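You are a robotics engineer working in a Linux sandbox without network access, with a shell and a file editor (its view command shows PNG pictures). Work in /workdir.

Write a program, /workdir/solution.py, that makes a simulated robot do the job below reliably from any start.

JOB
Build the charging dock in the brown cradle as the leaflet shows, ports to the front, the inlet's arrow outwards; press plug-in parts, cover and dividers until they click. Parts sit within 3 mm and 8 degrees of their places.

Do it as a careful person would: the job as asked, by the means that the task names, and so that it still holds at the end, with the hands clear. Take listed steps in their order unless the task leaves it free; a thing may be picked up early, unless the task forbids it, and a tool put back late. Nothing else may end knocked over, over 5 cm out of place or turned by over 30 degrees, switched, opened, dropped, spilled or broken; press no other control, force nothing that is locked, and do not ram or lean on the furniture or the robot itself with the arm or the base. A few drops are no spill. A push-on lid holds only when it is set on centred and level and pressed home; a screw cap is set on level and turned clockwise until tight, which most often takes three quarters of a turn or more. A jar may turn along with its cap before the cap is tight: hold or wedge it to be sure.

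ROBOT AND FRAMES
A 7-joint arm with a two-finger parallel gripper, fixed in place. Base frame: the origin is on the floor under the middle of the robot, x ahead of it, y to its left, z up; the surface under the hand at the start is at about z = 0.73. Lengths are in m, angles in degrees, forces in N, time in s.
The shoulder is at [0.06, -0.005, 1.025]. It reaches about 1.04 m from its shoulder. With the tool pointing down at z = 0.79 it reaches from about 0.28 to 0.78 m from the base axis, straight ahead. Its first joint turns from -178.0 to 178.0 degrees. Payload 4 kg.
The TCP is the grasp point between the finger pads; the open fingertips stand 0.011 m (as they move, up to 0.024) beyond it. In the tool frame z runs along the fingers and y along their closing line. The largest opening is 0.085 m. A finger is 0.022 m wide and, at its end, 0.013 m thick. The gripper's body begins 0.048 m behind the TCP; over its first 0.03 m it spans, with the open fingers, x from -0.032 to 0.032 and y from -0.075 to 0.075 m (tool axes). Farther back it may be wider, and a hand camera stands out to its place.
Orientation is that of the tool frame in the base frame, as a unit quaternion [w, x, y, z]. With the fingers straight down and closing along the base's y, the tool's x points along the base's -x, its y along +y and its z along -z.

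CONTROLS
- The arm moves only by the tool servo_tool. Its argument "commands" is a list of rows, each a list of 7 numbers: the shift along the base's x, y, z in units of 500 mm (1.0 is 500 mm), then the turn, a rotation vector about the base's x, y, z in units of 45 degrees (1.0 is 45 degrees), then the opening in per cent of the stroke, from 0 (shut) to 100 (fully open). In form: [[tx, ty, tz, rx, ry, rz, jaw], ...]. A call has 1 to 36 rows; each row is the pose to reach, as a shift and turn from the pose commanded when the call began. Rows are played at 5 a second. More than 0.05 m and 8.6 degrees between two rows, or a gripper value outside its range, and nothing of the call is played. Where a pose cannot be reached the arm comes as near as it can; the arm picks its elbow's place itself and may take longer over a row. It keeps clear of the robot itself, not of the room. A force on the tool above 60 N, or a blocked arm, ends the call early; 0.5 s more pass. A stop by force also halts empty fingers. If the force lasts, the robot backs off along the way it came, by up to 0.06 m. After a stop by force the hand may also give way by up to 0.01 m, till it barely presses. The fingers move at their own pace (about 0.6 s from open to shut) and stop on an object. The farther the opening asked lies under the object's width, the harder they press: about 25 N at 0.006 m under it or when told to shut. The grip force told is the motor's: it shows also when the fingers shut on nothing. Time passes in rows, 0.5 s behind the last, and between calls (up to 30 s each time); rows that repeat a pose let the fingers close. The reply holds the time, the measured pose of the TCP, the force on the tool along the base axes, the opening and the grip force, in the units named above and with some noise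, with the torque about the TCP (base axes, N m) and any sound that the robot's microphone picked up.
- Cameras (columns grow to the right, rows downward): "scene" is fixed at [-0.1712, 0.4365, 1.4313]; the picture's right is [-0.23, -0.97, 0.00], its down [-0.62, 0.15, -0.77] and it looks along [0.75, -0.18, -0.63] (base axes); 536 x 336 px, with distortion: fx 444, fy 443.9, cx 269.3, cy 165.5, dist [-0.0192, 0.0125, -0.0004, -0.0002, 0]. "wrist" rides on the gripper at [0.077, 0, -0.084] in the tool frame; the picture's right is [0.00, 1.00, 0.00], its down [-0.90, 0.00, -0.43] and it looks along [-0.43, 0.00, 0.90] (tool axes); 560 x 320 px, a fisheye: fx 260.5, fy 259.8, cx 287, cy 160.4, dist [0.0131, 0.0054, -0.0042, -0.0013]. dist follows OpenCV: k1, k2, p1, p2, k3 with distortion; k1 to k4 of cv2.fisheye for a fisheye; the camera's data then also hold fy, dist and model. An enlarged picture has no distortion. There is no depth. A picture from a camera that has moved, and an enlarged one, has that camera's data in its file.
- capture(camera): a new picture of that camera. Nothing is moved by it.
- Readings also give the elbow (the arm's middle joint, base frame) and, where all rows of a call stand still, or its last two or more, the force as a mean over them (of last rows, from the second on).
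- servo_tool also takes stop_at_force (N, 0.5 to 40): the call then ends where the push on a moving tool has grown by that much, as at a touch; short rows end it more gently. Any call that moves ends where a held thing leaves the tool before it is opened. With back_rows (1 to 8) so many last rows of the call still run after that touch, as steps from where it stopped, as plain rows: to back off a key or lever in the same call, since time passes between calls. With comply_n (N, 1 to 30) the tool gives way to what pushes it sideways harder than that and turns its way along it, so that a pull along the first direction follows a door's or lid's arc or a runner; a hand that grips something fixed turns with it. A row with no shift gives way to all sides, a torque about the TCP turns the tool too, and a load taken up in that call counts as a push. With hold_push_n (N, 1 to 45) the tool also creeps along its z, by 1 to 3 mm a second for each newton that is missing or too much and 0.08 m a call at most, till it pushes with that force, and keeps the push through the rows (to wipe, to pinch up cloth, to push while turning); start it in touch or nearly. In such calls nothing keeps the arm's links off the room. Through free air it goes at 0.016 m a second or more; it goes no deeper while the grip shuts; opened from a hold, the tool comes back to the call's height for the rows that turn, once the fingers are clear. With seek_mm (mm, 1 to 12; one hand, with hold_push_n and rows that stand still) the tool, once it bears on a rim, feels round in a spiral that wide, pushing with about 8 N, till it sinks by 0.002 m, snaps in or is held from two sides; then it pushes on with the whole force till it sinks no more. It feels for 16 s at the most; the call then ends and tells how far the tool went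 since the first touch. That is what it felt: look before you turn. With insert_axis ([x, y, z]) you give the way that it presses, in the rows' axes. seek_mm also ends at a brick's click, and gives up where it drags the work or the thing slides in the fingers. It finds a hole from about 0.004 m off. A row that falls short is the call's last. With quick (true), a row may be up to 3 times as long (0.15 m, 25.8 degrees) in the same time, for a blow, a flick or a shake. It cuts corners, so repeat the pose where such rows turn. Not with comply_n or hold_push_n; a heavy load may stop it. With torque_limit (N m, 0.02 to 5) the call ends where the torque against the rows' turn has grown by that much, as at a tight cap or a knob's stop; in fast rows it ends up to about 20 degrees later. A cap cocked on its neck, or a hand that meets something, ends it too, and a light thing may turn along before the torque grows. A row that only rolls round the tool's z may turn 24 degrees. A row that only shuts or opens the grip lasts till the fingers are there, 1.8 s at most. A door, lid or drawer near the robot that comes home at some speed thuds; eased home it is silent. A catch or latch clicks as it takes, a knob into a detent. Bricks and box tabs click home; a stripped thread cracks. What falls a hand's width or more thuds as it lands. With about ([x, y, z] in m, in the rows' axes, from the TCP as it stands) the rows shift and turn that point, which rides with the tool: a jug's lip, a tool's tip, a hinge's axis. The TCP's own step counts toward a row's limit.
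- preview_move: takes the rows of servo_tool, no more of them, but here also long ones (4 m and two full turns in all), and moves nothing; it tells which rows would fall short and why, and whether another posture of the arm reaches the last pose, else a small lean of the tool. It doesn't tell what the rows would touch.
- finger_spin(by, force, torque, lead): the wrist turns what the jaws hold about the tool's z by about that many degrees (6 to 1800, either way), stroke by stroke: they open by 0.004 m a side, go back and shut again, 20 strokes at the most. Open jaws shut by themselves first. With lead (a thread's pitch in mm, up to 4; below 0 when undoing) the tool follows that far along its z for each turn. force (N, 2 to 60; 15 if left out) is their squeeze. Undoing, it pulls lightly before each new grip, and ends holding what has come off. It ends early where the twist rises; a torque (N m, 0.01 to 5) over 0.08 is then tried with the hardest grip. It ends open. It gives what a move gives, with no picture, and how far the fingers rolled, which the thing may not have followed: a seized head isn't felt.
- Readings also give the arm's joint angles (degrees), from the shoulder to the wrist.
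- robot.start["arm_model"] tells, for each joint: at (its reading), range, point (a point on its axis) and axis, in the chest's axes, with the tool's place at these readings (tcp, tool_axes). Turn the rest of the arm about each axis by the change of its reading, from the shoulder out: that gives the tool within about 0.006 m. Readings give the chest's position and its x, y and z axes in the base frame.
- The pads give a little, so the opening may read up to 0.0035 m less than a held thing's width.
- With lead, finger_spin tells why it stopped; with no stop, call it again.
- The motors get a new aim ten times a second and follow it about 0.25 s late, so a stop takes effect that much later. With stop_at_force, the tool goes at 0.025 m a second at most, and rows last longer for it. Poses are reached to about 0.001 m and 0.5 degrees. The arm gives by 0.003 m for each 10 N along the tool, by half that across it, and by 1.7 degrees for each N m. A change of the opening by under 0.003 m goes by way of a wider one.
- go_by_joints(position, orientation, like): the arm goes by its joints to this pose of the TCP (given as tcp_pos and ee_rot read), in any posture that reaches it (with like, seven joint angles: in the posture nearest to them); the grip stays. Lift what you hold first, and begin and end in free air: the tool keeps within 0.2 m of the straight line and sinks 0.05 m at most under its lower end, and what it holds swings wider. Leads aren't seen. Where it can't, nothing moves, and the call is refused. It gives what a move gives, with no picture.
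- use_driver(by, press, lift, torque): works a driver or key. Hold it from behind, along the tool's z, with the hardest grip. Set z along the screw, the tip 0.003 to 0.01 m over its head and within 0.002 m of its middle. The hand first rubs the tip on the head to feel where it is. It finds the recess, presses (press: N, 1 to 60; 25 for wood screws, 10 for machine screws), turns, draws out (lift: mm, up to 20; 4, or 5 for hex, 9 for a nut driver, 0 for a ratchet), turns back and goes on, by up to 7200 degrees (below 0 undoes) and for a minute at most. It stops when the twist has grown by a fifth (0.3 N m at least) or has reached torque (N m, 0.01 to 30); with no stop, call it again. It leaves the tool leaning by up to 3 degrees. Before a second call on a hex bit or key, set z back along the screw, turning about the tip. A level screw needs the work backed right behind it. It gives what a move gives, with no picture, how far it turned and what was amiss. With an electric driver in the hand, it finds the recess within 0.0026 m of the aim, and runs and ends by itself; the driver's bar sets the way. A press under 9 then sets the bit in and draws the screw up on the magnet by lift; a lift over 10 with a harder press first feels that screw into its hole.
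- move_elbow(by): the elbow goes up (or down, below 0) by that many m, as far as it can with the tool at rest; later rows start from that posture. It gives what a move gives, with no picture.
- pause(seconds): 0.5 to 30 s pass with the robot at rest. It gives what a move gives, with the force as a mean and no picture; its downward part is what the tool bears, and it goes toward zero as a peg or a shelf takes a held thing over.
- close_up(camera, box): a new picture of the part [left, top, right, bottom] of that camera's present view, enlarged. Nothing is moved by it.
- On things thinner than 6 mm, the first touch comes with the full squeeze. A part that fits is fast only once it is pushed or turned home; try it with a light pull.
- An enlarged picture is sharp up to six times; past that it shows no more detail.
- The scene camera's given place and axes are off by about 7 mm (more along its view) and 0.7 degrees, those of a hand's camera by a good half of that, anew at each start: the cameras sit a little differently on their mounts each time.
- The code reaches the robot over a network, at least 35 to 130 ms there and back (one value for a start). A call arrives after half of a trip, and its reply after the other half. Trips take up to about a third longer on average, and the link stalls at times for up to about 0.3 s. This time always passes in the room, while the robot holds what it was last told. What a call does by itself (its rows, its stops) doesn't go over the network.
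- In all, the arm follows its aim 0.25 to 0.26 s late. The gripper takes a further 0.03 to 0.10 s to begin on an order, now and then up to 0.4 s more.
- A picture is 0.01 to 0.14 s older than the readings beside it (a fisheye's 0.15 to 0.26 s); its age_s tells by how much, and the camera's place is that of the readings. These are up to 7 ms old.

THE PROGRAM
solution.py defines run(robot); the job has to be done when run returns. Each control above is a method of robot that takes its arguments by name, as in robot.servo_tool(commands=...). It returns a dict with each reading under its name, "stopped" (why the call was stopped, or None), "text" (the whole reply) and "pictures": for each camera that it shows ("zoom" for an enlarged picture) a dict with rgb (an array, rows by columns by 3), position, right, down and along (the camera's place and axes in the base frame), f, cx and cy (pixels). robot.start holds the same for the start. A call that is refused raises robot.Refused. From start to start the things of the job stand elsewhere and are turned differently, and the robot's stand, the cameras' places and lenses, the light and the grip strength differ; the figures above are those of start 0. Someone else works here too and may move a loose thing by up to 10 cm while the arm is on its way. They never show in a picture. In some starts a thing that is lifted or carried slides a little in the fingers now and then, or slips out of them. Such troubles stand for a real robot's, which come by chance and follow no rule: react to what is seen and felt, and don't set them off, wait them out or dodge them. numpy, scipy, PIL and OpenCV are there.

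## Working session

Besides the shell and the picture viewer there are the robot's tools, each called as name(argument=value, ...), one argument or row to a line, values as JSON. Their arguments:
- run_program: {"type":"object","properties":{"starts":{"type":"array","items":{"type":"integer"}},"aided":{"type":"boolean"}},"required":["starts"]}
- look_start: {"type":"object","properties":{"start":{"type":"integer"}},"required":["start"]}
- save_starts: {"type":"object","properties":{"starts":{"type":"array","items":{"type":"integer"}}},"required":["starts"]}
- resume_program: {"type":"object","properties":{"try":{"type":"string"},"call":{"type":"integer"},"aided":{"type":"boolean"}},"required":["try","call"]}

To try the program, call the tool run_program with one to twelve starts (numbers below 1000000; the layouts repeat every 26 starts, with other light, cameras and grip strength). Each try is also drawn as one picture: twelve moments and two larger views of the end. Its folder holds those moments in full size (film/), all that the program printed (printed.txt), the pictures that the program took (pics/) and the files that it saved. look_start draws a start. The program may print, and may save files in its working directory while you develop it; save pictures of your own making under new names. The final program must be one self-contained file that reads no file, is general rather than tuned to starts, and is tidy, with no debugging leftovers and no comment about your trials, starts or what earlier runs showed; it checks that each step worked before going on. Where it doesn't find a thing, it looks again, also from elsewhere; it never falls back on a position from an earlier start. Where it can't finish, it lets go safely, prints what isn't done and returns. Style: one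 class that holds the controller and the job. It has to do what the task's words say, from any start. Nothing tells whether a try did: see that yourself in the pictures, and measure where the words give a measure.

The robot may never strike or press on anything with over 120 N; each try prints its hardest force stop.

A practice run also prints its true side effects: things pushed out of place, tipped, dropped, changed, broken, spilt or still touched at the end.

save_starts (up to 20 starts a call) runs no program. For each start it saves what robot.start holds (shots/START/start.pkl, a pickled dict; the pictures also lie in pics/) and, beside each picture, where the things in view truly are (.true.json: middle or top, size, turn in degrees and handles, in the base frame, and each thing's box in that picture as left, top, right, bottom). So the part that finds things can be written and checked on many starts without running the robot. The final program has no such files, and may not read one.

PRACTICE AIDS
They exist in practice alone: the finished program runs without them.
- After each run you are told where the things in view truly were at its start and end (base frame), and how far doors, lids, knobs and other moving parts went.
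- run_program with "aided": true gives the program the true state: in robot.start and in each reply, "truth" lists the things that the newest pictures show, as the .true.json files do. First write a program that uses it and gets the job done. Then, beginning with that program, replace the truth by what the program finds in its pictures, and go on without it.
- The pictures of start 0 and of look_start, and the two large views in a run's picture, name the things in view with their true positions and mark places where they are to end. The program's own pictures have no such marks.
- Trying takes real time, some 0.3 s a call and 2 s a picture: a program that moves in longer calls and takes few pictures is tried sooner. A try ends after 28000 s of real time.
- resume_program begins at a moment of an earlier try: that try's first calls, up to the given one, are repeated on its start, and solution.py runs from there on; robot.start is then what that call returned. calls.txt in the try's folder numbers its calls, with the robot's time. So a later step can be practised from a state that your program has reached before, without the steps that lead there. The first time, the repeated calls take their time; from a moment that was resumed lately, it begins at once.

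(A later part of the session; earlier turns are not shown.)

```bash
cd /workdir; cat src/70_handle.py; cat dev/log.py; cat lib.py; cat build.sh; ls dev
```

```text
    # ------------------------------------------------------------ handling

    def confirm(self, thing, views):
        """Looks at a thing from over it, sharpens its pose and returns whether it is still there."""
        shape, screens = thing.shape, self.obstacles(thing)[1:]
        self.settle()
        view = self.snap(apply(thing.pose, shape.middle), 60 + shape.size.max())
        score, T = best_fit(shape, [thing.pose], [view], screens, (1, 1, 0.5, 1, 1, 3))
        trace('hover', thing.kind, 'verdict %.2f' % score, 'change', differ(thing.pose, T, at=shape.middle), 'view', view.number)
        if score < 0.45 or np.linalg.norm(apply(T, shape.middle) - apply(thing.pose, shape.middle)) > 2:
            return False
        T = fit(shape, thing.pose, views + [view], screens, (1.2, 0.7))
        if angle_between(T, levelled(shape, T)) < 2.5:
            T = fit(shape, levelled(shape, T), views + [view], screens, (0.7,), (levelled(shape, T), np.eye(3), (2, 2, 2, 0.1, 0.1, 3)))
        thing.pose = T
        return True

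    def let_go(self, opening):
        """Opens the fingers and draws them away."""
        self.set_opening(opening)
        self.held = None
        self.move(drawn_back(self.aim), 40)
        self.rise(18)

    def pick(self, thing, move, views):
        """Grips a thing as planned and lifts it."""
        opening = move.width + 2 * move.margins[0]
        self.set_opening(opening)
        self.travel(hovering(thing.pose @ move.grip), [thing.pose @ move.grip])
        if not self.confirm(thing, views):
            raise Trouble(f'the {thing.kind} has moved')
        goal = thing.pose @ move.grip
        self.move(drawn_back(goal), 50)
        self.feel(goal, 5, 20)
        if np.linalg.norm(self.tool[:3, 3] - goal[:3, 3]) > 2:
            self.let_go(opening)
            raise Trouble(f'the fingers met something at the {thing.kind}')
        self.set_opening(0)
        self.settle()
        trace('gripped', thing.kind, 'width %.1f for %.1f' % (self.width, move.width), 'off', differ(goal, self.tool))
        least = thing.shape.size.min() if move.rough else move.width
        if not least - min(3, least / 2) < self.width < move.width + 1.5:
            self.let_go(opening)
            raise Trouble(f'the fingers did not close well on the {thing.kind}')
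        thing.in_hand = shifted(inverse(move.grip), (inverse(self.tool) @ goal)[:3, 3] * (1, 0, 1))
        self.held, thing.width = thing, self.width
        thing.first = self.snap(apply(thing.pose, thing.shape.middle) - (0, 0, 15), 130).number
        if not self.rise(18, 25, stop_at_force=12) and self.holds():
            self.let_go(opening)
            raise Trouble(f'the {thing.kind} is stuck')
        self.rise(27)

    def holds(self):
        """Whether the held thing is still between the fingers; notes where it is, or where it fell."""
        thing = self.held
        thing.pose = self.tool @ thing.in_hand
        if self.width > 0.5 * min(thing.width, thing.shape.size.min()):
            return True
        print(f'The {thing.kind} has slipped out.')
        self.held, thing.fell = None, True
        thing.pose = shifted(thing.pose, (0, 0, self.bench[2, 3] + 10 - apply(thing.pose, thing.shape.middle)[2]))
        return False

    def check_hold(self, view):
        """Brings the held thing's pose in the hand up to date."""
        thing = self.held
        T = view.tool @ thing.in_hand
        U = fit(thing.shape, T, [view], NO_BOXES, (2, 1.2, 0.7), (T, view.tool[:3, :3], (0.5, 0.2, 0.5, 0.5, 2, 0.5)))
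        trace('hold', thing.kind, '%.2f -> %.2f' % (support(thing.shape, T, [view]), support(thing.shape, U, [view])),
              differ(T, U, view.tool, thing.shape.middle), 'view', thing.first, view.number, 'true', true_slide(thing.kind, T, view.tool))
        view.items = [(thing.kind, T)]

    def refit(self, host, view):
        """Brings the pose of a thing that takes a part up to date."""
        screens = np.vstack([self.obstacles(host)[1:], placed(self.held.shape.boxes, view.tool @ self.held.in_hand)])
        play = 4 if host.kind == 'tray' else 1.5
        T = fit(host.shape, host.pose, [view], screens, (play, play / 2, 0.7, 0.7), (host.pose, np.eye(3), (play / 2, play / 2, 0.02, 0.01, 0.01, 0.4)))
        trace('refit', host.kind, differ(host.pose, T), '%.2f' % support(host.shape, T, [view], screens))
        if host.kind == 'tray' and support(host.shape, T, [view], screens) < 0.3:
            self.find_tray(self.survey())
            raise Trouble('the tray was not where it had been')
        host.pose = T
        view.items.append((host.kind, T))

    def insert(self, goal, seat):
        """Lowers the held thing into its seat, feeling for the way in; returns whether it is home."""
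        snaps = self.snaps

        def height():
            return self.tool[2, 3] - goal[2, 3]

        def home():
            return self.snaps > snaps if seat.clicks else height() < seat.depth / 2

        def press(force):
            if self.feel(shifted(self.aim, (0, 0, -height() - 4 - 0.35 * force)), force, 8):
                self.move(shifted(self.aim, (0, 0, self.tool[2, 3] - self.aim[2, 3])), 20)

        def wriggle(force, reach):
            self.play(np.zeros(3), np.zeros(3), [0] * 3, hold_push_n=force, seek_mm=reach, insert_axis=[0, 0, -1])

        def short_by(low, high):
            return not home() and low < height() < high and self.held and self.holds()

        if self.feel(shifted(goal, (0, 0, seat.depth + 4)), 4, 25):
            press(4)
        if short_by(-9, seat.depth - 0.5):
            press(10 if seat.clicks else 7)
        if short_by(seat.depth - 1.5, seat.depth + 8):
            wriggle(8, 3)
        for force in (16, 24) if seat.clicks else (7,):
            if short_by(-9, seat.depth - 0.5):
                press(force)
        if short_by(-9, seat.depth + 8):
            wriggle(16 if seat.clicks else 8, 4)
        if home() and not seat.clicks and height() > 1.5:
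            press(6)
        return home()

    def put(self, thing, move):
        """Sets the held thing down at its planned place, presses it home if it clicks there, and lets go."""
        place, seat = move.place, move.place.seat
        for attempt in range(3):
            goal = place.pose @ inverse(thing.in_hand)
            above = shifted(goal, (0, 0, 28 + (seat.depth if seat else 6)))
            if attempt:
                self.rise(above[2, 3] - self.aim[2, 3], 25)
            else:
                self.travel(above, [goal])
            self.settle()
            if not self.held or not self.holds():
                raise Trouble(f'the {thing.kind} is no longer in the hand')
            if not seat:
                self.goal = goal
                if self.feel(shifted(goal, (0, 0, 8)), 3, 25):
                    self.feel(shifted(goal, (0, 0, -10)), 3, 10)
                break
            view = self.snap(apply(thing.pose, thing.shape.middle) - (0, 0, 15), 130)
            self.check_hold(view)
            self.refit(place.host, view)
            place.pose = place.host.pose @ place.local
            goal = self.goal = place.pose @ inverse(thing.in_hand)
            self.move(shifted(goal, (0, 0, seat.depth + 20)), 40)
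            if self.insert(goal, seat):
                break
        else:
            self.goal = None
            self.rise(40, 25)
            raise Trouble(f'the {thing.kind} would not go into the {seat.host}')
        thing.pose, self.goal = self.tool @ thing.in_hand, None
        trace('put', thing.kind, differ(place.pose, thing.pose))
        self.let_go(max(thing.width, move.width) + 2 * move.margins[1])
        thing.pose = place.pose

    def is_seated(self, thing):
        """Looks from over a thing, and in doubt from the sides, whether it sits where it should."""
        shape, screens, size = thing.shape, self.obstacles(thing)[1:], 60 + thing.shape.size.max()
        middle = apply(thing.pose, shape.middle)
        self.settle()
        views = [self.snap(middle, size)]
        while True:
            score, T = best_fit(shape, [thing.pose], views, screens, (1, 1, 0.05, 0.1, 0.1, 1.5))
            trace('after', thing.kind, differ(thing.pose, T), '%.2f %.2f lead %.2f' % (support(shape, T, views, screens), score, lead(thing.kind, T, views, screens)), 'view', views[-1].number)
            views[-1].items = [(thing.kind, T)]
            near = np.linalg.norm(T[:3, 3] - thing.pose[:3, 3]) < 2.5 and angle_between(T, thing.pose) < 5
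            right_way = lead(thing.kind, T, views, screens) > (0.08 if thing.kind == 'inlet' else -0.05)
            if near and score > 0.35 and support(shape, T, views, screens) > 0.5 and (right_way or thing.kind in EITHER_WAY):
                thing.pose = T if thing.kind in LARGE else thing.pose
                return True
            if len(views) == 3:
                return False
            views.append(self.look(apply(thing.pose, shape.hull), size, 200, 20, views, [thing]))

    def shift(self, thing, move, views):
        """Carries out a move; after a trouble with it, the same grip is shunned."""
        trace('plan', thing.kind, '>', move.place.seat and move.place.seat.host, 'rough' * move.rough, 'cost %.1f' % move.cost, 'w %.1f' % move.width, 'margins', np.array(move.margins),
              'tilts %.0f %.0f' % tuple(180 - tilt_of(T @ move.grip) for T in (thing.pose, move.place.pose)))
        thing.failed.append(move.grip)
        self.pick(thing, move, views)
        self.put(thing, move)
        thing.failed.pop()

    def put_aside(self):
        """Sets down whatever is still in the hand."""
        self.settle()
        if self.held and self.holds():
            thing = self.held
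            grip = Record(tools=inverse(thing.in_hand)[None], widths=np.array([thing.width]), weakness=np.zeros(1), own=NO_BOXES, rough=False)
            move = self.plan(thing, [], grip)
            grip.rough = True
            move = move or self.plan(thing, [], grip)
            if move is None:
                raise Trouble(f'there is no place to put the {thing.kind} down')
            self.put(thing, move)

    # ------------------------------------------------------------ the job

    def next_move(self, thing, goals):
        """A move towards the goals, or else one that brings the thing out to where it can be gripped well."""
        move = self.plan(thing, goals, grips_of(thing.kind))
        if (move is None or move.cost > 6 * REGRIP) and thing.kind not in LARGE:
            move = self.plan(thing, [], grabs_of(thing.shape, thing.pose)) or move
        return move

    def make_room(self, thing):
        """Puts aside the nearest loose neighbour of a thing that cannot be gripped."""
        boxes = placed(thing.shape.boxes, thing.pose)
        others = [(gap(boxes, placed(t.shape.boxes, t.pose), 80), t) for t in self.loose() if t is not thing and t.pose is not None]
        for distance, other in sorted(others, key=lambda found: found[0])[:3]:
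            if distance < 80:
                views = self.locate(other)
                move = self.next_move(other, [])
                if move:
                    return self.shift(other, move, views)
        raise Trouble(f'there is no way to grip the {thing.kind}')

    def bring(self, thing, step=None):
        """Brings a thing to a step's seat, regripping it on the way if need be; without a step, puts it aside."""
        for _ in range(6):
            views = self.locate(thing)
            goals = self.places_for([step], thing.kind, thing.kind in EITHER_WAY) if step else []
            if any(np.abs(apply(thing.pose, thing.shape.hull) - apply(g.pose, thing.shape.hull)).max() < 1.5 for g in goals):
                return
            move = self.next_move(thing, goals)
            if move is None:
                self.make_room(thing)
                continue
            self.shift(thing, move, views)
            if step is None or move.place.seat is step:
                return
        raise Trouble(f'the {thing.kind} could not be brought to its place')

    def fit_part(self, step):
        """Does one step of the leaflet."""
        self.put_aside()
        for thing in self.loose():
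            if thing.fell:
                self.locate(thing)
        shape = SHAPES[step.kind]
        room = placed(box(shape.middle + (0, 0, 20), shape.size + (10, 10, 40)), self.one(step.host).pose @ step.pose)
        for thing in self.loose():
            if thing.kind != step.kind and thing.pose is not None and gap(placed(thing.shape.boxes, thing.pose), room) < 0:
                self.bring(thing)

        def trouble_with(thing):
            if thing.pose is None:
                return np.inf
            boxes = placed(thing.shape.boxes, thing.pose)
            return len(thing.failed) + tilt_of(thing.pose) / 90 - gap(boxes, self.obstacles(thing, self.one('tray'))[1:]) / 25 - 9 * (gap(boxes, room, 40) < 40)

        thing = min(self.loose(step.kind), key=trouble_with)
        self.bring(thing, step)
        if not self.is_seated(thing):
            raise Trouble(f'the {thing.kind} does not sit in its place')
        thing.seat = step

    def persist(self, task, *arguments, tries):
        """Does a task, anew after each trouble; returns whether it was done."""
        for _ in range(tries):
            try:
                task(*arguments)
                return True
            except (Trouble, self.robot.Refused) as trouble:
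                print('Trouble:', trouble)
        return False

    def retire(self):
        """Lets go and takes the hand away from the work."""
        self.put_aside()
        self.travel(self.home)

    def build(self):
        to_do = list(STEPS)
        if self.persist(self.find_workplace, tries=3):
            while to_do and self.persist(self.fit_part, to_do[0], tries=9):
                to_do.pop(0)
            self.persist(self.retire, tries=2)
        print('Not fitted: ' + ', '.join(step.kind for step in to_do) if to_do else 'The dock is built.')


def run(robot):
    DockBuilder(robot).build()


import pickle, time, re as _re, traceback as _tb, builtins as _bi
np.set_printoptions(suppress=True, linewidth=200, precision=2)
_LOG, _VIEWS, _T0, _B, _STATES = [], [], time.time(), [], {}
_TRACE = open('trace.txt', 'w')
_NAMES = {'dock case':'case','main board':'board','mains inlet':'inlet','insulating wall':'wall','small fan':'fan','fuse carrier':'fuse','heat sink':'sink','blue port module':'blue','orange port module':'orange','dock cover':'cover','teal divider':'divider'}
def trace(*a):
    _bi.print('%4.0f' % (_B[0].reply['t'] if _B else 0), *a, file=_TRACE, flush=True)
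def print(*a):
    trace('!!', *a)
    if str(a[0]).startswith(('Not', 'The dock')): _bi.print(*a)
def differ(A, B, frame=None, at=(0, 0, 0)):
    R = (A if frame is None else frame)[:3, :3]
    d = R.T @ (apply(B, at) - apply(A, at)); r = R.T @ rotation_vector(B[:3, :3] @ A[:3, :3].T)
    return '(%.1f %.1f %.1f | %.1f %.1f %.1f)' % (*d, *r)
def true_slide(kind, T, tool):
    c = apply(T, SHAPES[kind].middle)
    xs = [x for x in _WRAP.truth or () if _NAMES.get(x['name']) == kind]
    if not xs: return None
    x = min(xs, key=lambda x: np.linalg.norm(np.array(x['centre']) * 1000 - c)); e = tool[:3, :3].T @ (np.array(x['centre']) * 1000 - c)
    if np.linalg.norm(e) > 30: return None
    return '%s tilt %d%s' % (e.round(1), x['tilt'], ' SLID' if np.linalg.norm(e) > 1.8 or abs(x['tilt'] - tilt_of(T)) > 3.5 else '')
_snap = DockBuilder.snap
_make_view = make_view
def make_view(rgb, *a, **k):
    v = _make_view(rgb, *a, **k); v.hand = a[5] if len(a) > 5 else NO_BOXES
    return v
def _flush():
    if _VIEWS: _LOG[-1]['items'] = getattr(_VIEWS.pop(), 'items', None)
def _snap2(self, point, size):
    _flush()
    v = _snap(self, point, size)
    _LOG.append(dict(png=cv2.imencode('.jpg', v.rgb, [cv2.IMWRITE_JPEG_QUALITY, 95, cv2.IMWRITE_JPEG_SAMPLING_FACTOR, cv2.IMWRITE_JPEG_SAMPLING_FACTOR_444])[1], tool=v.tool, mount=self.mount, f=v.f, middle=v.middle, distance=v.distance, hand=v.hand,
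                     width=self.width, point=point, size=size, joints=self.joints, t=self.reply['t'], truth=_WRAP.truth, call=_WRAP.n, state=_state(self),
                     things=[(t.kind, t.pose, bool(t.seat)) for t in self.things], held=self.held and (self.held.kind, self.held.in_hand)))
    v.number = len(_LOG) - 1; _VIEWS.append(v)
    return v
DockBuilder.snap = _snap2
_fit_part = DockBuilder.fit_part
def _fit_part2(self, step):
    n = [step is s for s in STEPS].index(True)
    trace('=== step', n, step.kind, 'call', _WRAP.n, 'real %.0f' % (time.time() - _T0))
    _STATES[_WRAP.n] = _state(self)
    if _LOG: _save()
    return _fit_part(self, step)
DockBuilder.fit_part = _fit_part2
def _save(**k):
    _flush()
    pickle.dump(dict(views=_LOG, states=_STATES, **k), open('log.pkl', 'wb'))
class _Wrap:
    """Counts calls and writes those in contact to the trace."""
    def __init__(s, robot): s.r = robot; s.start = robot.start; s.Refused = robot.Refused; s.n = 0; s.truth = None; s.texts = open('texts.txt', 'w')
    def __getattr__(s, name):
        def call(**k):
            r = getattr(s.r, name)(**k)
            s.n += 1
            s.truth = r.get('truth', s.truth)
            _bi.print('#%d' % s.n, name, {a: (len(b), np.round(np.multiply(b[-1], (500, 500, 500, 45, 45, 45, .85)), 1).tolist()) if a == 'commands' else b for a, b in k.items() if a not in ('box',)}, '\n', r.get('text'), file=s.texts, flush=True)
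            goal = getattr(_B[0], 'goal', None) if _B else None
            heard = _re.findall('heard: (.*)', r.get('text', ''))
            if 'tcp_pos' in r and name != 'close_up' and (r.get('stopped') or heard or 'short' in r['text'] or 'seek_mm' in k):
                d = goal is not None and (1000 * np.array(r['tcp_pos']) - goal[:3, 3]).round(1)
                why = (r.get('stopped') or '').split(': ', 1)[-1]
                trace('  #%d' % s.n, name[:5], *['%s%s' % (a[:4], b) for a, b in k.items() if a in ('stop_at_force', 'hold_push_n', 'seek_mm')], 'at', d, 'F %.0f' % np.linalg.norm(r['ft_force']), 'w %.1f' % (1000 * r['width']), 'touch' if 'as much as' in why else why[:70], *heard, 'SHORT' * ('short' in r['text']))
            return r
        return call
def _state(b):
    return pickle.dumps({k: v for k, v in dict(vars(b), held=b.held and [t is b.held for t in b.things].index(True), things=[dict(vars(t), shape=None, seat=t.seat and 1 + [t.seat is s for s in STEPS].index(True)) for t in b.things]).items() if k not in ('robot', 'reply', 'lens') and not callable(v)})
def _begin(robot):
    global _WRAP
    _WRAP = _Wrap(robot)
    if 'wrist' not in robot.start.get('pictures', {}):
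        _WRAP.start = dict(_START, **{k: v for k, v in robot.start.items() if k != 'pictures'}, pictures=robot.capture(camera='wrist')['pictures'])
    b = DockBuilder(_WRAP); _B.append(b)
    if 'STATE' in globals():
        import base64
        d = pickle.loads(base64.b64decode(STATE)); keep = {k: getattr(b, k) for k in ('tool', 'aim', 'joints', 'width')}
        blank = vars(b.things[0]); vars(b).update(d); vars(b).update(keep)
        b.things = [Record(**{**blank, **t, 'shape': SHAPES[t['kind']], 'seat': t['seat'] and STEPS[t['seat'] - 1]}) for t in d['things']]
        b.held = None if d['held'] is None else b.things[d['held']]
    return b
def run(robot):
    b = _begin(robot)
    try:
        if 'STATE' in globals():
            b.find_workplace = lambda: None
            _fit = b.fit_part
            b.fit_part = lambda step: None if any(t.seat is step for t in b.things) else _fit(step)
        b.build()
    except Exception:
        trace(_tb.format_exc()); _bi.print(_tb.format_exc()[-300:])
    import resource; trace('end real %.0f cpu %.0f MB %d' % (time.time() - _T0, time.process_time(), resource.getrusage(resource.RUSAGE_SELF).ru_maxrss // 1024))
    _save()
_START = {'arm_model': {'point': [[0.06, 0.0, -0.1284], [0.0598, -0.0054, 0.0], [0.1688, -0.0162, 0.1797], [0.2749, -0.0156, 0.3615], [0.4333, 0.1108, 0.3122], [0.5153, 0.1725, 0.2862], [0.5152, 0.1727, 0.1187]], 'range': [[-175.0, 175.0], [-126.0, 126.0], [-175.0, 175.0], [2.0, 145.0], [-175.0, 175.0], [-117.0, 117.0], [-175.0, 175.0]]}, 'chest position': [0.0001, 0.0002, 1.0247]}
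import pickle,json,glob,time,sys,os
open('/workdir/tmp/all.py','w').write(''.join(open(_f).read() for _f in sorted(glob.glob('/workdir/src/*.py'))))
exec(compile(open('/workdir/tmp/all.py').read(),'/workdir/tmp/all.py','exec'))
def trace(*a): print(*a)
def differ(A, B, frame=None, at=(0, 0, 0)):
    R = (A if frame is None else frame)[:3, :3]
    d = R.T @ (apply(B, at) - apply(A, at)); r = R.T @ rotation_vector(B[:3, :3] @ A[:3, :3].T)
    return '(%.1f %.1f %.1f | %.1f %.1f %.1f)' % (*d, *r)
from mont import mont
np.set_printoptions(suppress=True,linewidth=170,precision=2)
def true_cradle(s):
    w=[x for x in json.load(open(f'/workdir/shots/{s%26}/pics/000_scene.true.json'))['things'] if x['name']=='insulating wall'][0]
    return flat(w['centre'][0]*1000,w['centre'][1]*1000,730,w['yaw'])@flat(204.35,100.9)
class _Lazy:
    def __init__(s,L,mount): s.L=L; s.mount=mount
    def __len__(s): return len(s.L)
    def __getitem__(s,i):
        if isinstance(i,slice): return [s[k] for k in range(len(s.L))[i]]
        l=s.L[i]; rgb=cv2.imdecode(l['png'],1); v=make_view(rgb,l['tool']@(l['mount'] if s.mount is None else s.mount),l['f'],*l['middle'],l['distance'],l['hand'])
        v.rgb=rgb; v.tool=l['tool']; v.log=l; v.number=i; return v
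def load_log(run,mount=None):
    d=pickle.load(open(f'/workdir/runs/{run}/log.pkl','rb')); d['views']=_Lazy(d['views'],mount); return Record(**d)
def draw(v,items=(),text=None,mask=False):
    im=v.rgb[:,:,::-1].copy()
    if mask: im[v.covered>0,2]=150
    for sh,T in items:
        for p in outline(sh,T,v).pixels: cv2.circle(im,tuple(int(round(c*16)) for c in p),14,(0,255,255),-1,cv2.LINE_AA,4)
    if text: cv2.putText(im,str(text),(4,18),0,0.6,(255,0,255),2)
    return im

def restore(state,s=0):
    st=pickle.load(open(f'/workdir/shots/{s}/start.pkl','rb')); b=DockBuilder(Record(start=st)); d=pickle.loads(state)
    vars(b).update(d); b.things=[Record(**dict(t,shape=SHAPES[t['kind']],seat=t['seat'] and STEPS[t['seat']-1])) for t in d['things']]
    b.held=None if d['held'] is None else b.things[d['held']]
    return b
#!/bin/bash
cd /workdir; cat src/*.py $(for d in "$@"; do echo dev/$d.py; done) > solution.py; python3 -m py_compile solution.py && wc -l solution.py
acc.py
collect.py
first.py
log.py
probe.py
state.py
```

```bash
cd /workdir; grep -h -A1 "refused a way" runs/023_*/trace.txt | cut -c1-330 | head -24; cat t35.py; cat t36.py; cat t39.py; cat ed.py
```

```text
1051 !! The arm refused a way: it found no way there; nothing moved
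1051 refused [ 89.6  50.7   0.9  78.2 -10.5  -0.5 -33.9] [  96.   52.    0.  126.   -6. -112.   -2.] [  20.  622. 1100.]
--
1199 !! The arm refused a way: it found no way there; nothing moved
1199 refused [ 78.4  29.4  -2.1 106.4  -1.5  12.5  21.7] [ 98.  22.   0. 132. -60. -61.   8.] [ 222.  514. 1062.]
--
 298 !! The arm refused a way: it found no way there; nothing moved
 298 refused [  14.8   59.1    0.7   27.8  -13.8   85.7 -119.8] [48. 48.  0. 52. 16. 82. 81.] [535. 399. 957.]
 298 !! The arm refused a way: it found no way there; nothing moved
 298 refused [  14.8   59.1    0.7   27.8  -13.8   85.7 -119.8] [ 34.  54.   7.  40.  -5.  83. -16.] [632. 349. 947.]
 298 !! The arm refused a way: it found no way there; nothing moved
 298 refused [  14.8   59.1    0.7   27.8  -13.8   85.7 -119.8] [ 29.  54.  -7.  40.   7.  85. -22.] [634. 330. 946.]
 298 !! The arm refused a way: it found no way there; nothing moved
 298 refused [  14.8   59.1    0.7   27.8  -13.8   85.7 -119.8] [ 54.  56.  26.  50. -11.  77.  73.] [558. 414. 894.]
 311 !! The arm refused a way: it found no way there; nothing moved
 311 refused [  14.6   64.9    1.1    3.9  -14.5  103.3 -124.1] [ 31.  56.   1.  34.   1.  87. -21.] [647. 346. 948.]
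 311 !! The arm refused a way: it found no way there; nothing moved
 311 refused [  14.6   64.9    1.1    3.9  -14.5  103.3 -124.1] [ 34.  57.   7.  34.  -6.  86. -18.] [643. 358. 946.]
 311 !! The arm refused a way: it found no way there; nothing moved
 311 refused [  14.6   64.9    1.1    3.9  -14.5  103.3 -124.1] [ 29.  57.  -6.  34.   7.  88. -24.] [648. 334. 945.]
 319 !! The arm refused a way: it found no way there; nothing moved
 319 refused [  14.4   59.     0.8    9.7  -14.3  103.5 -123.9] [ 58.  56.  28.  58. -10.  69.  95.] [542. 407. 858.]
--
 320 !! The arm refused a way: it found no way there; nothing moved
from lib import *
run,n,kind=sys.argv[1],int(sys.argv[2]),sys.argv[3]; s=int(run.split('start')[1])
d=load_log(run); l=d.views.L[n]; b=restore(l['state'],s)
th=min([t for t in b.loose(kind) if t.pose is not None],key=lambda t:np.linalg.norm(apply(t.pose,t.shape.middle)-l['point']))
step=[x for x in STEPS if x.kind==kind and not any(t.seat is x for t in b.things)][0]
Bi=inverse(b.bench); print((Bi@th.pose).round(2), 'base',th.pose[:3,3].round(), len(th.failed))
goals=b.places_for([step],kind,kind in EITHER_WAY); g=grips_of(kind); around=b.obstacles(th)
c,_=grip_costs(b.arm,g,th.pose,around); print('start grips',np.isfinite(c).sum())
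st=b.free_stands(th); print('stands',len(st),[ (apply(Bi,p.pose[:3,3])[0].round(),np.isfinite(grip_costs(b.arm,g,p.pose,around)[0]).sum(),np.isfinite(c+grip_costs(b.arm,g,p.pose,around)[0]).sum()) for p in st])
sp=b.free_spots(th,False); print('spots',len(sp))
for p in sp:
    cc=grip_costs(b.arm,g,p.pose,around)[0]
    print(apply(Bi,apply(p.pose,th.shape.middle)).round(),(Bi@p.pose)[:3,2].round(1),np.isfinite(cc).sum(),'from start %.1f'%(cc+c+g.weakness).min(),'to stands %.1f'%min([(cc+grip_costs(b.arm,g,q.pose,around)[0]+g.weakness).min() for q in st]+[np.inf]))
m=b.plan(th,goals,g); print(m and m.cost)
import collections
def why(T,sel):
    tools=T@g.tools[sel]; on=(tools,hovering(tools),flat(0,0,45)@tools)
    st=np.array([strain_of(b.arm,p) for p in on]); room=room_for(tools,g.widths[sel],1.7,around)
    return '%d/%d reach %s room %d both %d'%(np.isfinite(st).all(0).sum(),len(tools),np.isfinite(st).sum(1),(room>.3).sum(),((room>.3)&np.isfinite(st).all(0)).sum())
up=th.pose[2,:3]
for pitch in (15,30,45,60,75):
    want=-up*np.cos(np.radians(pitch))+np.array([0,0,-1])*np.sin(np.radians(pitch))
    sel=np.nonzero(g.tools[:,:3,2]@want>0.995)[0]
    print('pitch',pitch,len(sel),'lying',why(th.pose,sel))
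    for p in st[-4:]: print('    stand',apply(Bi,p.pose[:3,3]).round(),round(yaw_of(Bi@p.pose)),why(p.pose,sel))
for t in b.things: print(t.kind,None if t.pose is None else apply(Bi,apply(t.pose,t.shape.middle)).round(),bool(t.seat),end='; ')
from lib import *
run=sys.argv[1]; s=int(run.split('start')[1]); d=load_log(run)
if sys.argv[2]=='last':
    b=restore(d.views.L[-1]['state'],s)
else: b=restore(d.states[int(sys.argv[2])],s)
Bi=inverse(b.bench)
print('joints',b.joints,'tool',apply(Bi,b.tool[:3,3]).round(),(Bi@b.tool)[:3,2].round(2),'held',b.held and b.held.kind,'gap now %.1f'%gap(placed(b.load(),b.tool),b.obstacles(),60))
print('home',apply(Bi,b.home[:3,3]).round(),'gap home %.1f'%gap(placed(b.load(),b.home),b.obstacles(),60),postures(b.arm,[b.home],0)[1].min())
for t in b.things:
    if t.pose is not None and t is not b.held:
        g=gap(placed(b.load(),b.tool),placed(t.shape.boxes,t.pose),60)
        if g<40: print(t.kind,'%.1f'%g)
from lib import *
cases=[('023_start11',(201,202),1),('023_start11',(203,204,205),3),('023_start11',range(206,218),3),('023_start13',(186,187),1),('023_start13',(188,189,190)[:2],4),('023_start13',(212,213,214),3),('023_start13',(138,139),1),('023_start13',(140,141,142),4),('023_start13',range(143,155),4),('023_start4',(191,192),1),('023_start4',(194,195,196),2),('023_start4',range(197,209),2)]
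ims=[]
for run,ns,count in cases:
    d=load_log(run); s=int(run.split('start')[1]); views=[d.views[n] for n in ns]; l=views[0].log
    b=restore(l['state'],s); Bi=inverse(b.bench)
    if s==13: b.one('tray').pose=[T for k,T,_ in d.views.L[200]['things'] if k=='tray'][0]
    if count==1:
        th=min([t for t in b.loose('divider') if t.pose is not None],key=lambda t:np.linalg.norm(apply(t.pose,t.shape.middle)-l['point'])); th.pose=None; r=38
    else:
        for t in b.loose('divider'): t.pose=None
        r=160
    b.mirages={}; t0=time.time()
    area=level_grid(flat(*l['point'][:2],730),(-r,r),(-r,r),0,3) if len(views)<5 else level_grid(b.bench,*WORK_AREA,0,3)
    f=b.seek('divider',count,views,area)
    print(run[4:],list(ns)[0],len(views),'%.0fs'%(time.time()-t0),*['| %.2f %s t%.0f'%(sc,apply(Bi,apply(T,SHAPES['divider'].middle)).round(),tilt_of(T)) for sc,T in f])
    v=views[0] if len(views)<5 else views[3]
    ims.append(draw(v,[(SHAPES['divider'],T) for sc,T in f],ns[0]))
mont(ims,'tmp/a.png',4,0.55)
def sub(f,a,b,n=1):
    s=open(f).read(); assert s.count(a)==n,(f,a,s.count(a)); open(f,'w').write(s.replace(a,b))
def between(f,a,b,new):
    s=open(f).read(); i=s.index(a); j=s.index(b,i) if b else len(s); open(f,'w').write(s[:i]+new+s[j:])
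```

```bash
cd /workdir; grep -c "refused a way" runs/02[23]_*/trace.txt; for r in runs/023_*; do echo $r; grep -h "^ *[0-9]* refused" $r/trace.txt | cut -c1-160 | head -8; done; grep -n -B8 -A14 -m1 "refused a way" runs/023_start13/trace.txt | cut -c1-200
```

```text
runs/022_start10/trace.txt:0
runs/022_start11/trace.txt:0
runs/022_start12/trace.txt:0
runs/022_start13/trace.txt:0
runs/022_start14/trace.txt:0
runs/022_start15/trace.txt:0
runs/022_start16/trace.txt:0
runs/022_start4/trace.txt:0
runs/022_start6/trace.txt:0
runs/022_start7/trace.txt:0
runs/022_start8/trace.txt:0
runs/022_start9/trace.txt:0
runs/023_start10/trace.txt:0
runs/023_start11/trace.txt:1
runs/023_start13/trace.txt:1
runs/023_start14/trace.txt:0
runs/023_start15/trace.txt:0
runs/023_start4/trace.txt:25
runs/023_start6/trace.txt:1
runs/023_start7/trace.txt:12
runs/023_start8/trace.txt:1
runs/023_start9/trace.txt:2
runs/023_start10
runs/023_start11
1051 refused [ 89.6  50.7   0.9  78.2 -10.5  -0.5 -33.9] [  96.   52.    0.  126.   -6. -112.   -2.] [  20.  622. 1100.]
runs/023_start13
1199 refused [ 78.4  29.4  -2.1 106.4  -1.5  12.5  21.7] [ 98.  22.   0. 132. -60. -61.   8.] [ 222.  514. 1062.]
runs/023_start14
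runs/023_start15
runs/023_start4
 298 refused [  14.8   59.1    0.7   27.8  -13.8   85.7 -119.8] [48. 48.  0. 52. 16. 82. 81.] [535. 399. 957.]
 298 refused [  14.8   59.1    0.7   27.8  -13.8   85.7 -119.8] [ 34.  54.   7.  40.  -5.  83. -16.] [632. 349. 947.]
 298 refused [  14.8   59.1    0.7   27.8  -13.8   85.7 -119.8] [ 29.  54.  -7.  40.   7.  85. -22.] [634. 330. 946.]
 298 refused [  14.8   59.1    0.7   27.8  -13.8   85.7 -119.8] [ 54.  56.  26.  50. -11.  77.  73.] [558. 414. 894.]
 311 refused [  14.6   64.9    1.1    3.9  -14.5  103.3 -124.1] [ 31.  56.   1.  34.   1.  87. -21.] [647. 346. 948.]
 311 refused [  14.6   64.9    1.1    3.9  -14.5  103.3 -124.1] [ 34.  57.   7.  34.  -6.  86. -18.] [643. 358. 946.]
 311 refused [  14.6   64.9    1.1    3.9  -14.5  103.3 -124.1] [ 29.  57.  -6.  34.   7.  88. -24.] [648. 334. 945.]
 319 refused [  14.4   59.     0.8    9.7  -14.3  103.5 -123.9] [ 58.  56.  28.  58. -10.  69.  95.] [542. 407. 858.]
runs/023_start6
 655 refused [ 67.3  46.7  -0.3  92.  -27.9  -5.7 -26.8] [  96.   51.    0.  135.  -48. -112.  -20.] [ 225.  514. 1074.]
runs/023_start7
 230 refused [ 40.6  70.8  -1.   44.5 -47.5  37.5  72.2] [ 63.  48.  -0.  71. -88. -14.  71.] [ 509.  729. 1017.]
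2415 refused [ 63.   28.9  -2.3 128.5 114.5 -53.5 -29.5] [ 77.  35.  -0. 103.  57.  18. -14.] [273. 574. 881.]
2415 refused [ 63.   28.9  -2.3 128.5 114.5 -53.5 -29.5] [ 72.  38.  -7.  97.  68.  18. -19.] [270. 638. 902.]
2530 refused [  49.7   61.5    0.7   34.1   -8.4   71.8 -148.4] [74. 52.  0. 55. 16. 70. 99.] [313. 605. 897.]
2530 refused [  49.7   61.5    0.7   34.1   -8.4   71.8 -148.4] [77. 53. 13. 59.  2. 64. 81.] [326. 597. 868.]
2530 refused [  49.7   61.5    0.7   34.1   -8.4   71.8 -148.4] [ 67.  53. -13.  59.  25.  67.  68.] [324. 596. 869.]
2530 refused [  49.7   61.5    0.7   34.1   -8.4   71.8 -148.4] [  59.   40.   -7.   65.  -80.    3. -118.] [ 435.  787. 1192.]
2535 refused [  49.8   61.4    1.2   23.3   -8.5   82.5 -149.9] [ 62.  53.   1.  45.   4.  73. -25.] [406. 599. 921.]
runs/023_start8
 683 refused [ 5.1 45.4 -0.5 92.5 27.6 -2.  20.9] [ -20.   50.    0.  133.   62. -105.   20.] [ 574.   90. 1058.]
runs/023_start9
 924 refused [  48.    51.9    2.2   56.3  -15.4   62.3 -125.8] [44. 53.  0. 51. 16. 76. 85.] [581. 385. 897.]
 924 refused [  48.    51.9    2.2   56.3  -15.4   62.3 -125.8] [49. 53. 13. 58.  1. 68. 70.] [563. 393. 866.]
185-1133 hover blue verdict 0.91 change (-0.1 0.2 -0.1 | 0.9 0.1 0.2) view 112
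186-1139 gripped blue width 18.0 for 18.0 off (0.5 -0.0 1.7 | -0.2 -0.1 -0.2)
187-1151   #592 servo stop3 at [ 0.7 -1.3  0. ] F 0 w 18.0 touch 
188-1153 put blue (-0.4 -0.0 -1.4 | -0.0 -0.1 0.0)
189-1167 inspect blue 0.81 lead 0.14
190-1167 plan blue > tray  cost 15.4 w 18.0 margins [6. 3.] tilts 44 45
191-1182 hover blue verdict 0.93 change (0.0 -0.4 0.3 | -1.2 -0.5 -0.4) view 116
192-1188 gripped blue width 17.9 for 18.0 off (0.6 0.1 0.0 | 0.1 -0.2 -0.0)
193:1199 !! The arm refused a way: it found no way there; nothing moved
194-1199 refused [ 78.4  29.4  -2.1 106.4  -1.5  12.5  21.7] [ 98.  22.   0. 132. -60. -61.   8.] [ 222.  514. 1062.]
195-1206 hold blue 0.56 -> 0.80 (-0.5 0.0 -0.1 | -0.0 -1.7 0.0) view 117 118 true [ 0.1 -0.3  0.2] tilt 1
196-1206 refit tray (0.2 -2.0 -0.0 | 0.0 0.0 -0.5) 0.52
197-1209   #622 servo stop4 at [-0.5 -0.5  5.7] F 2 w 17.9 touch 
198-1211   #623 servo hold8 seek3 at [ 2.2 -5.3 -0.6] F 1 w 17.9 it sank and bears again, or is held from two sides; the commanded pose 
199-1217 put blue (5.1 -1.3 -0.1 | 1.3 0.5 -0.1)
200-1238 inspect blue 0.67 lead 0.14
201-1249 inspect blue 0.84 lead 0.18
202-1249 plan blue > board  cost 3.2 w 14.0 margins [6.  1.7] tilts 1 0
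203-1261 hover blue verdict 0.90 change (-0.2 0.3 -0.0 | -0.8 -0.3 0.9) view 122
204-1267 gripped blue width 14.1 for 14.0 off (-0.2 -0.5 0.2 | -0.0 -0.3 -0.2)
205-1276 hold blue 0.58 -> 0.68 (0.1 0.2 0.0 | -0.1 2.5 0.2) view 123 124 true [ 0.3  0.1 -0.5] tilt 1
206-1276 refit board (-0.9 -0.2 -0.0 | 0.0 0.0 -0.2) 0.50
207-1279   #657 servo stop4 at [-0.1  0.2  5. ] F 1 w 14.1 touch 
```

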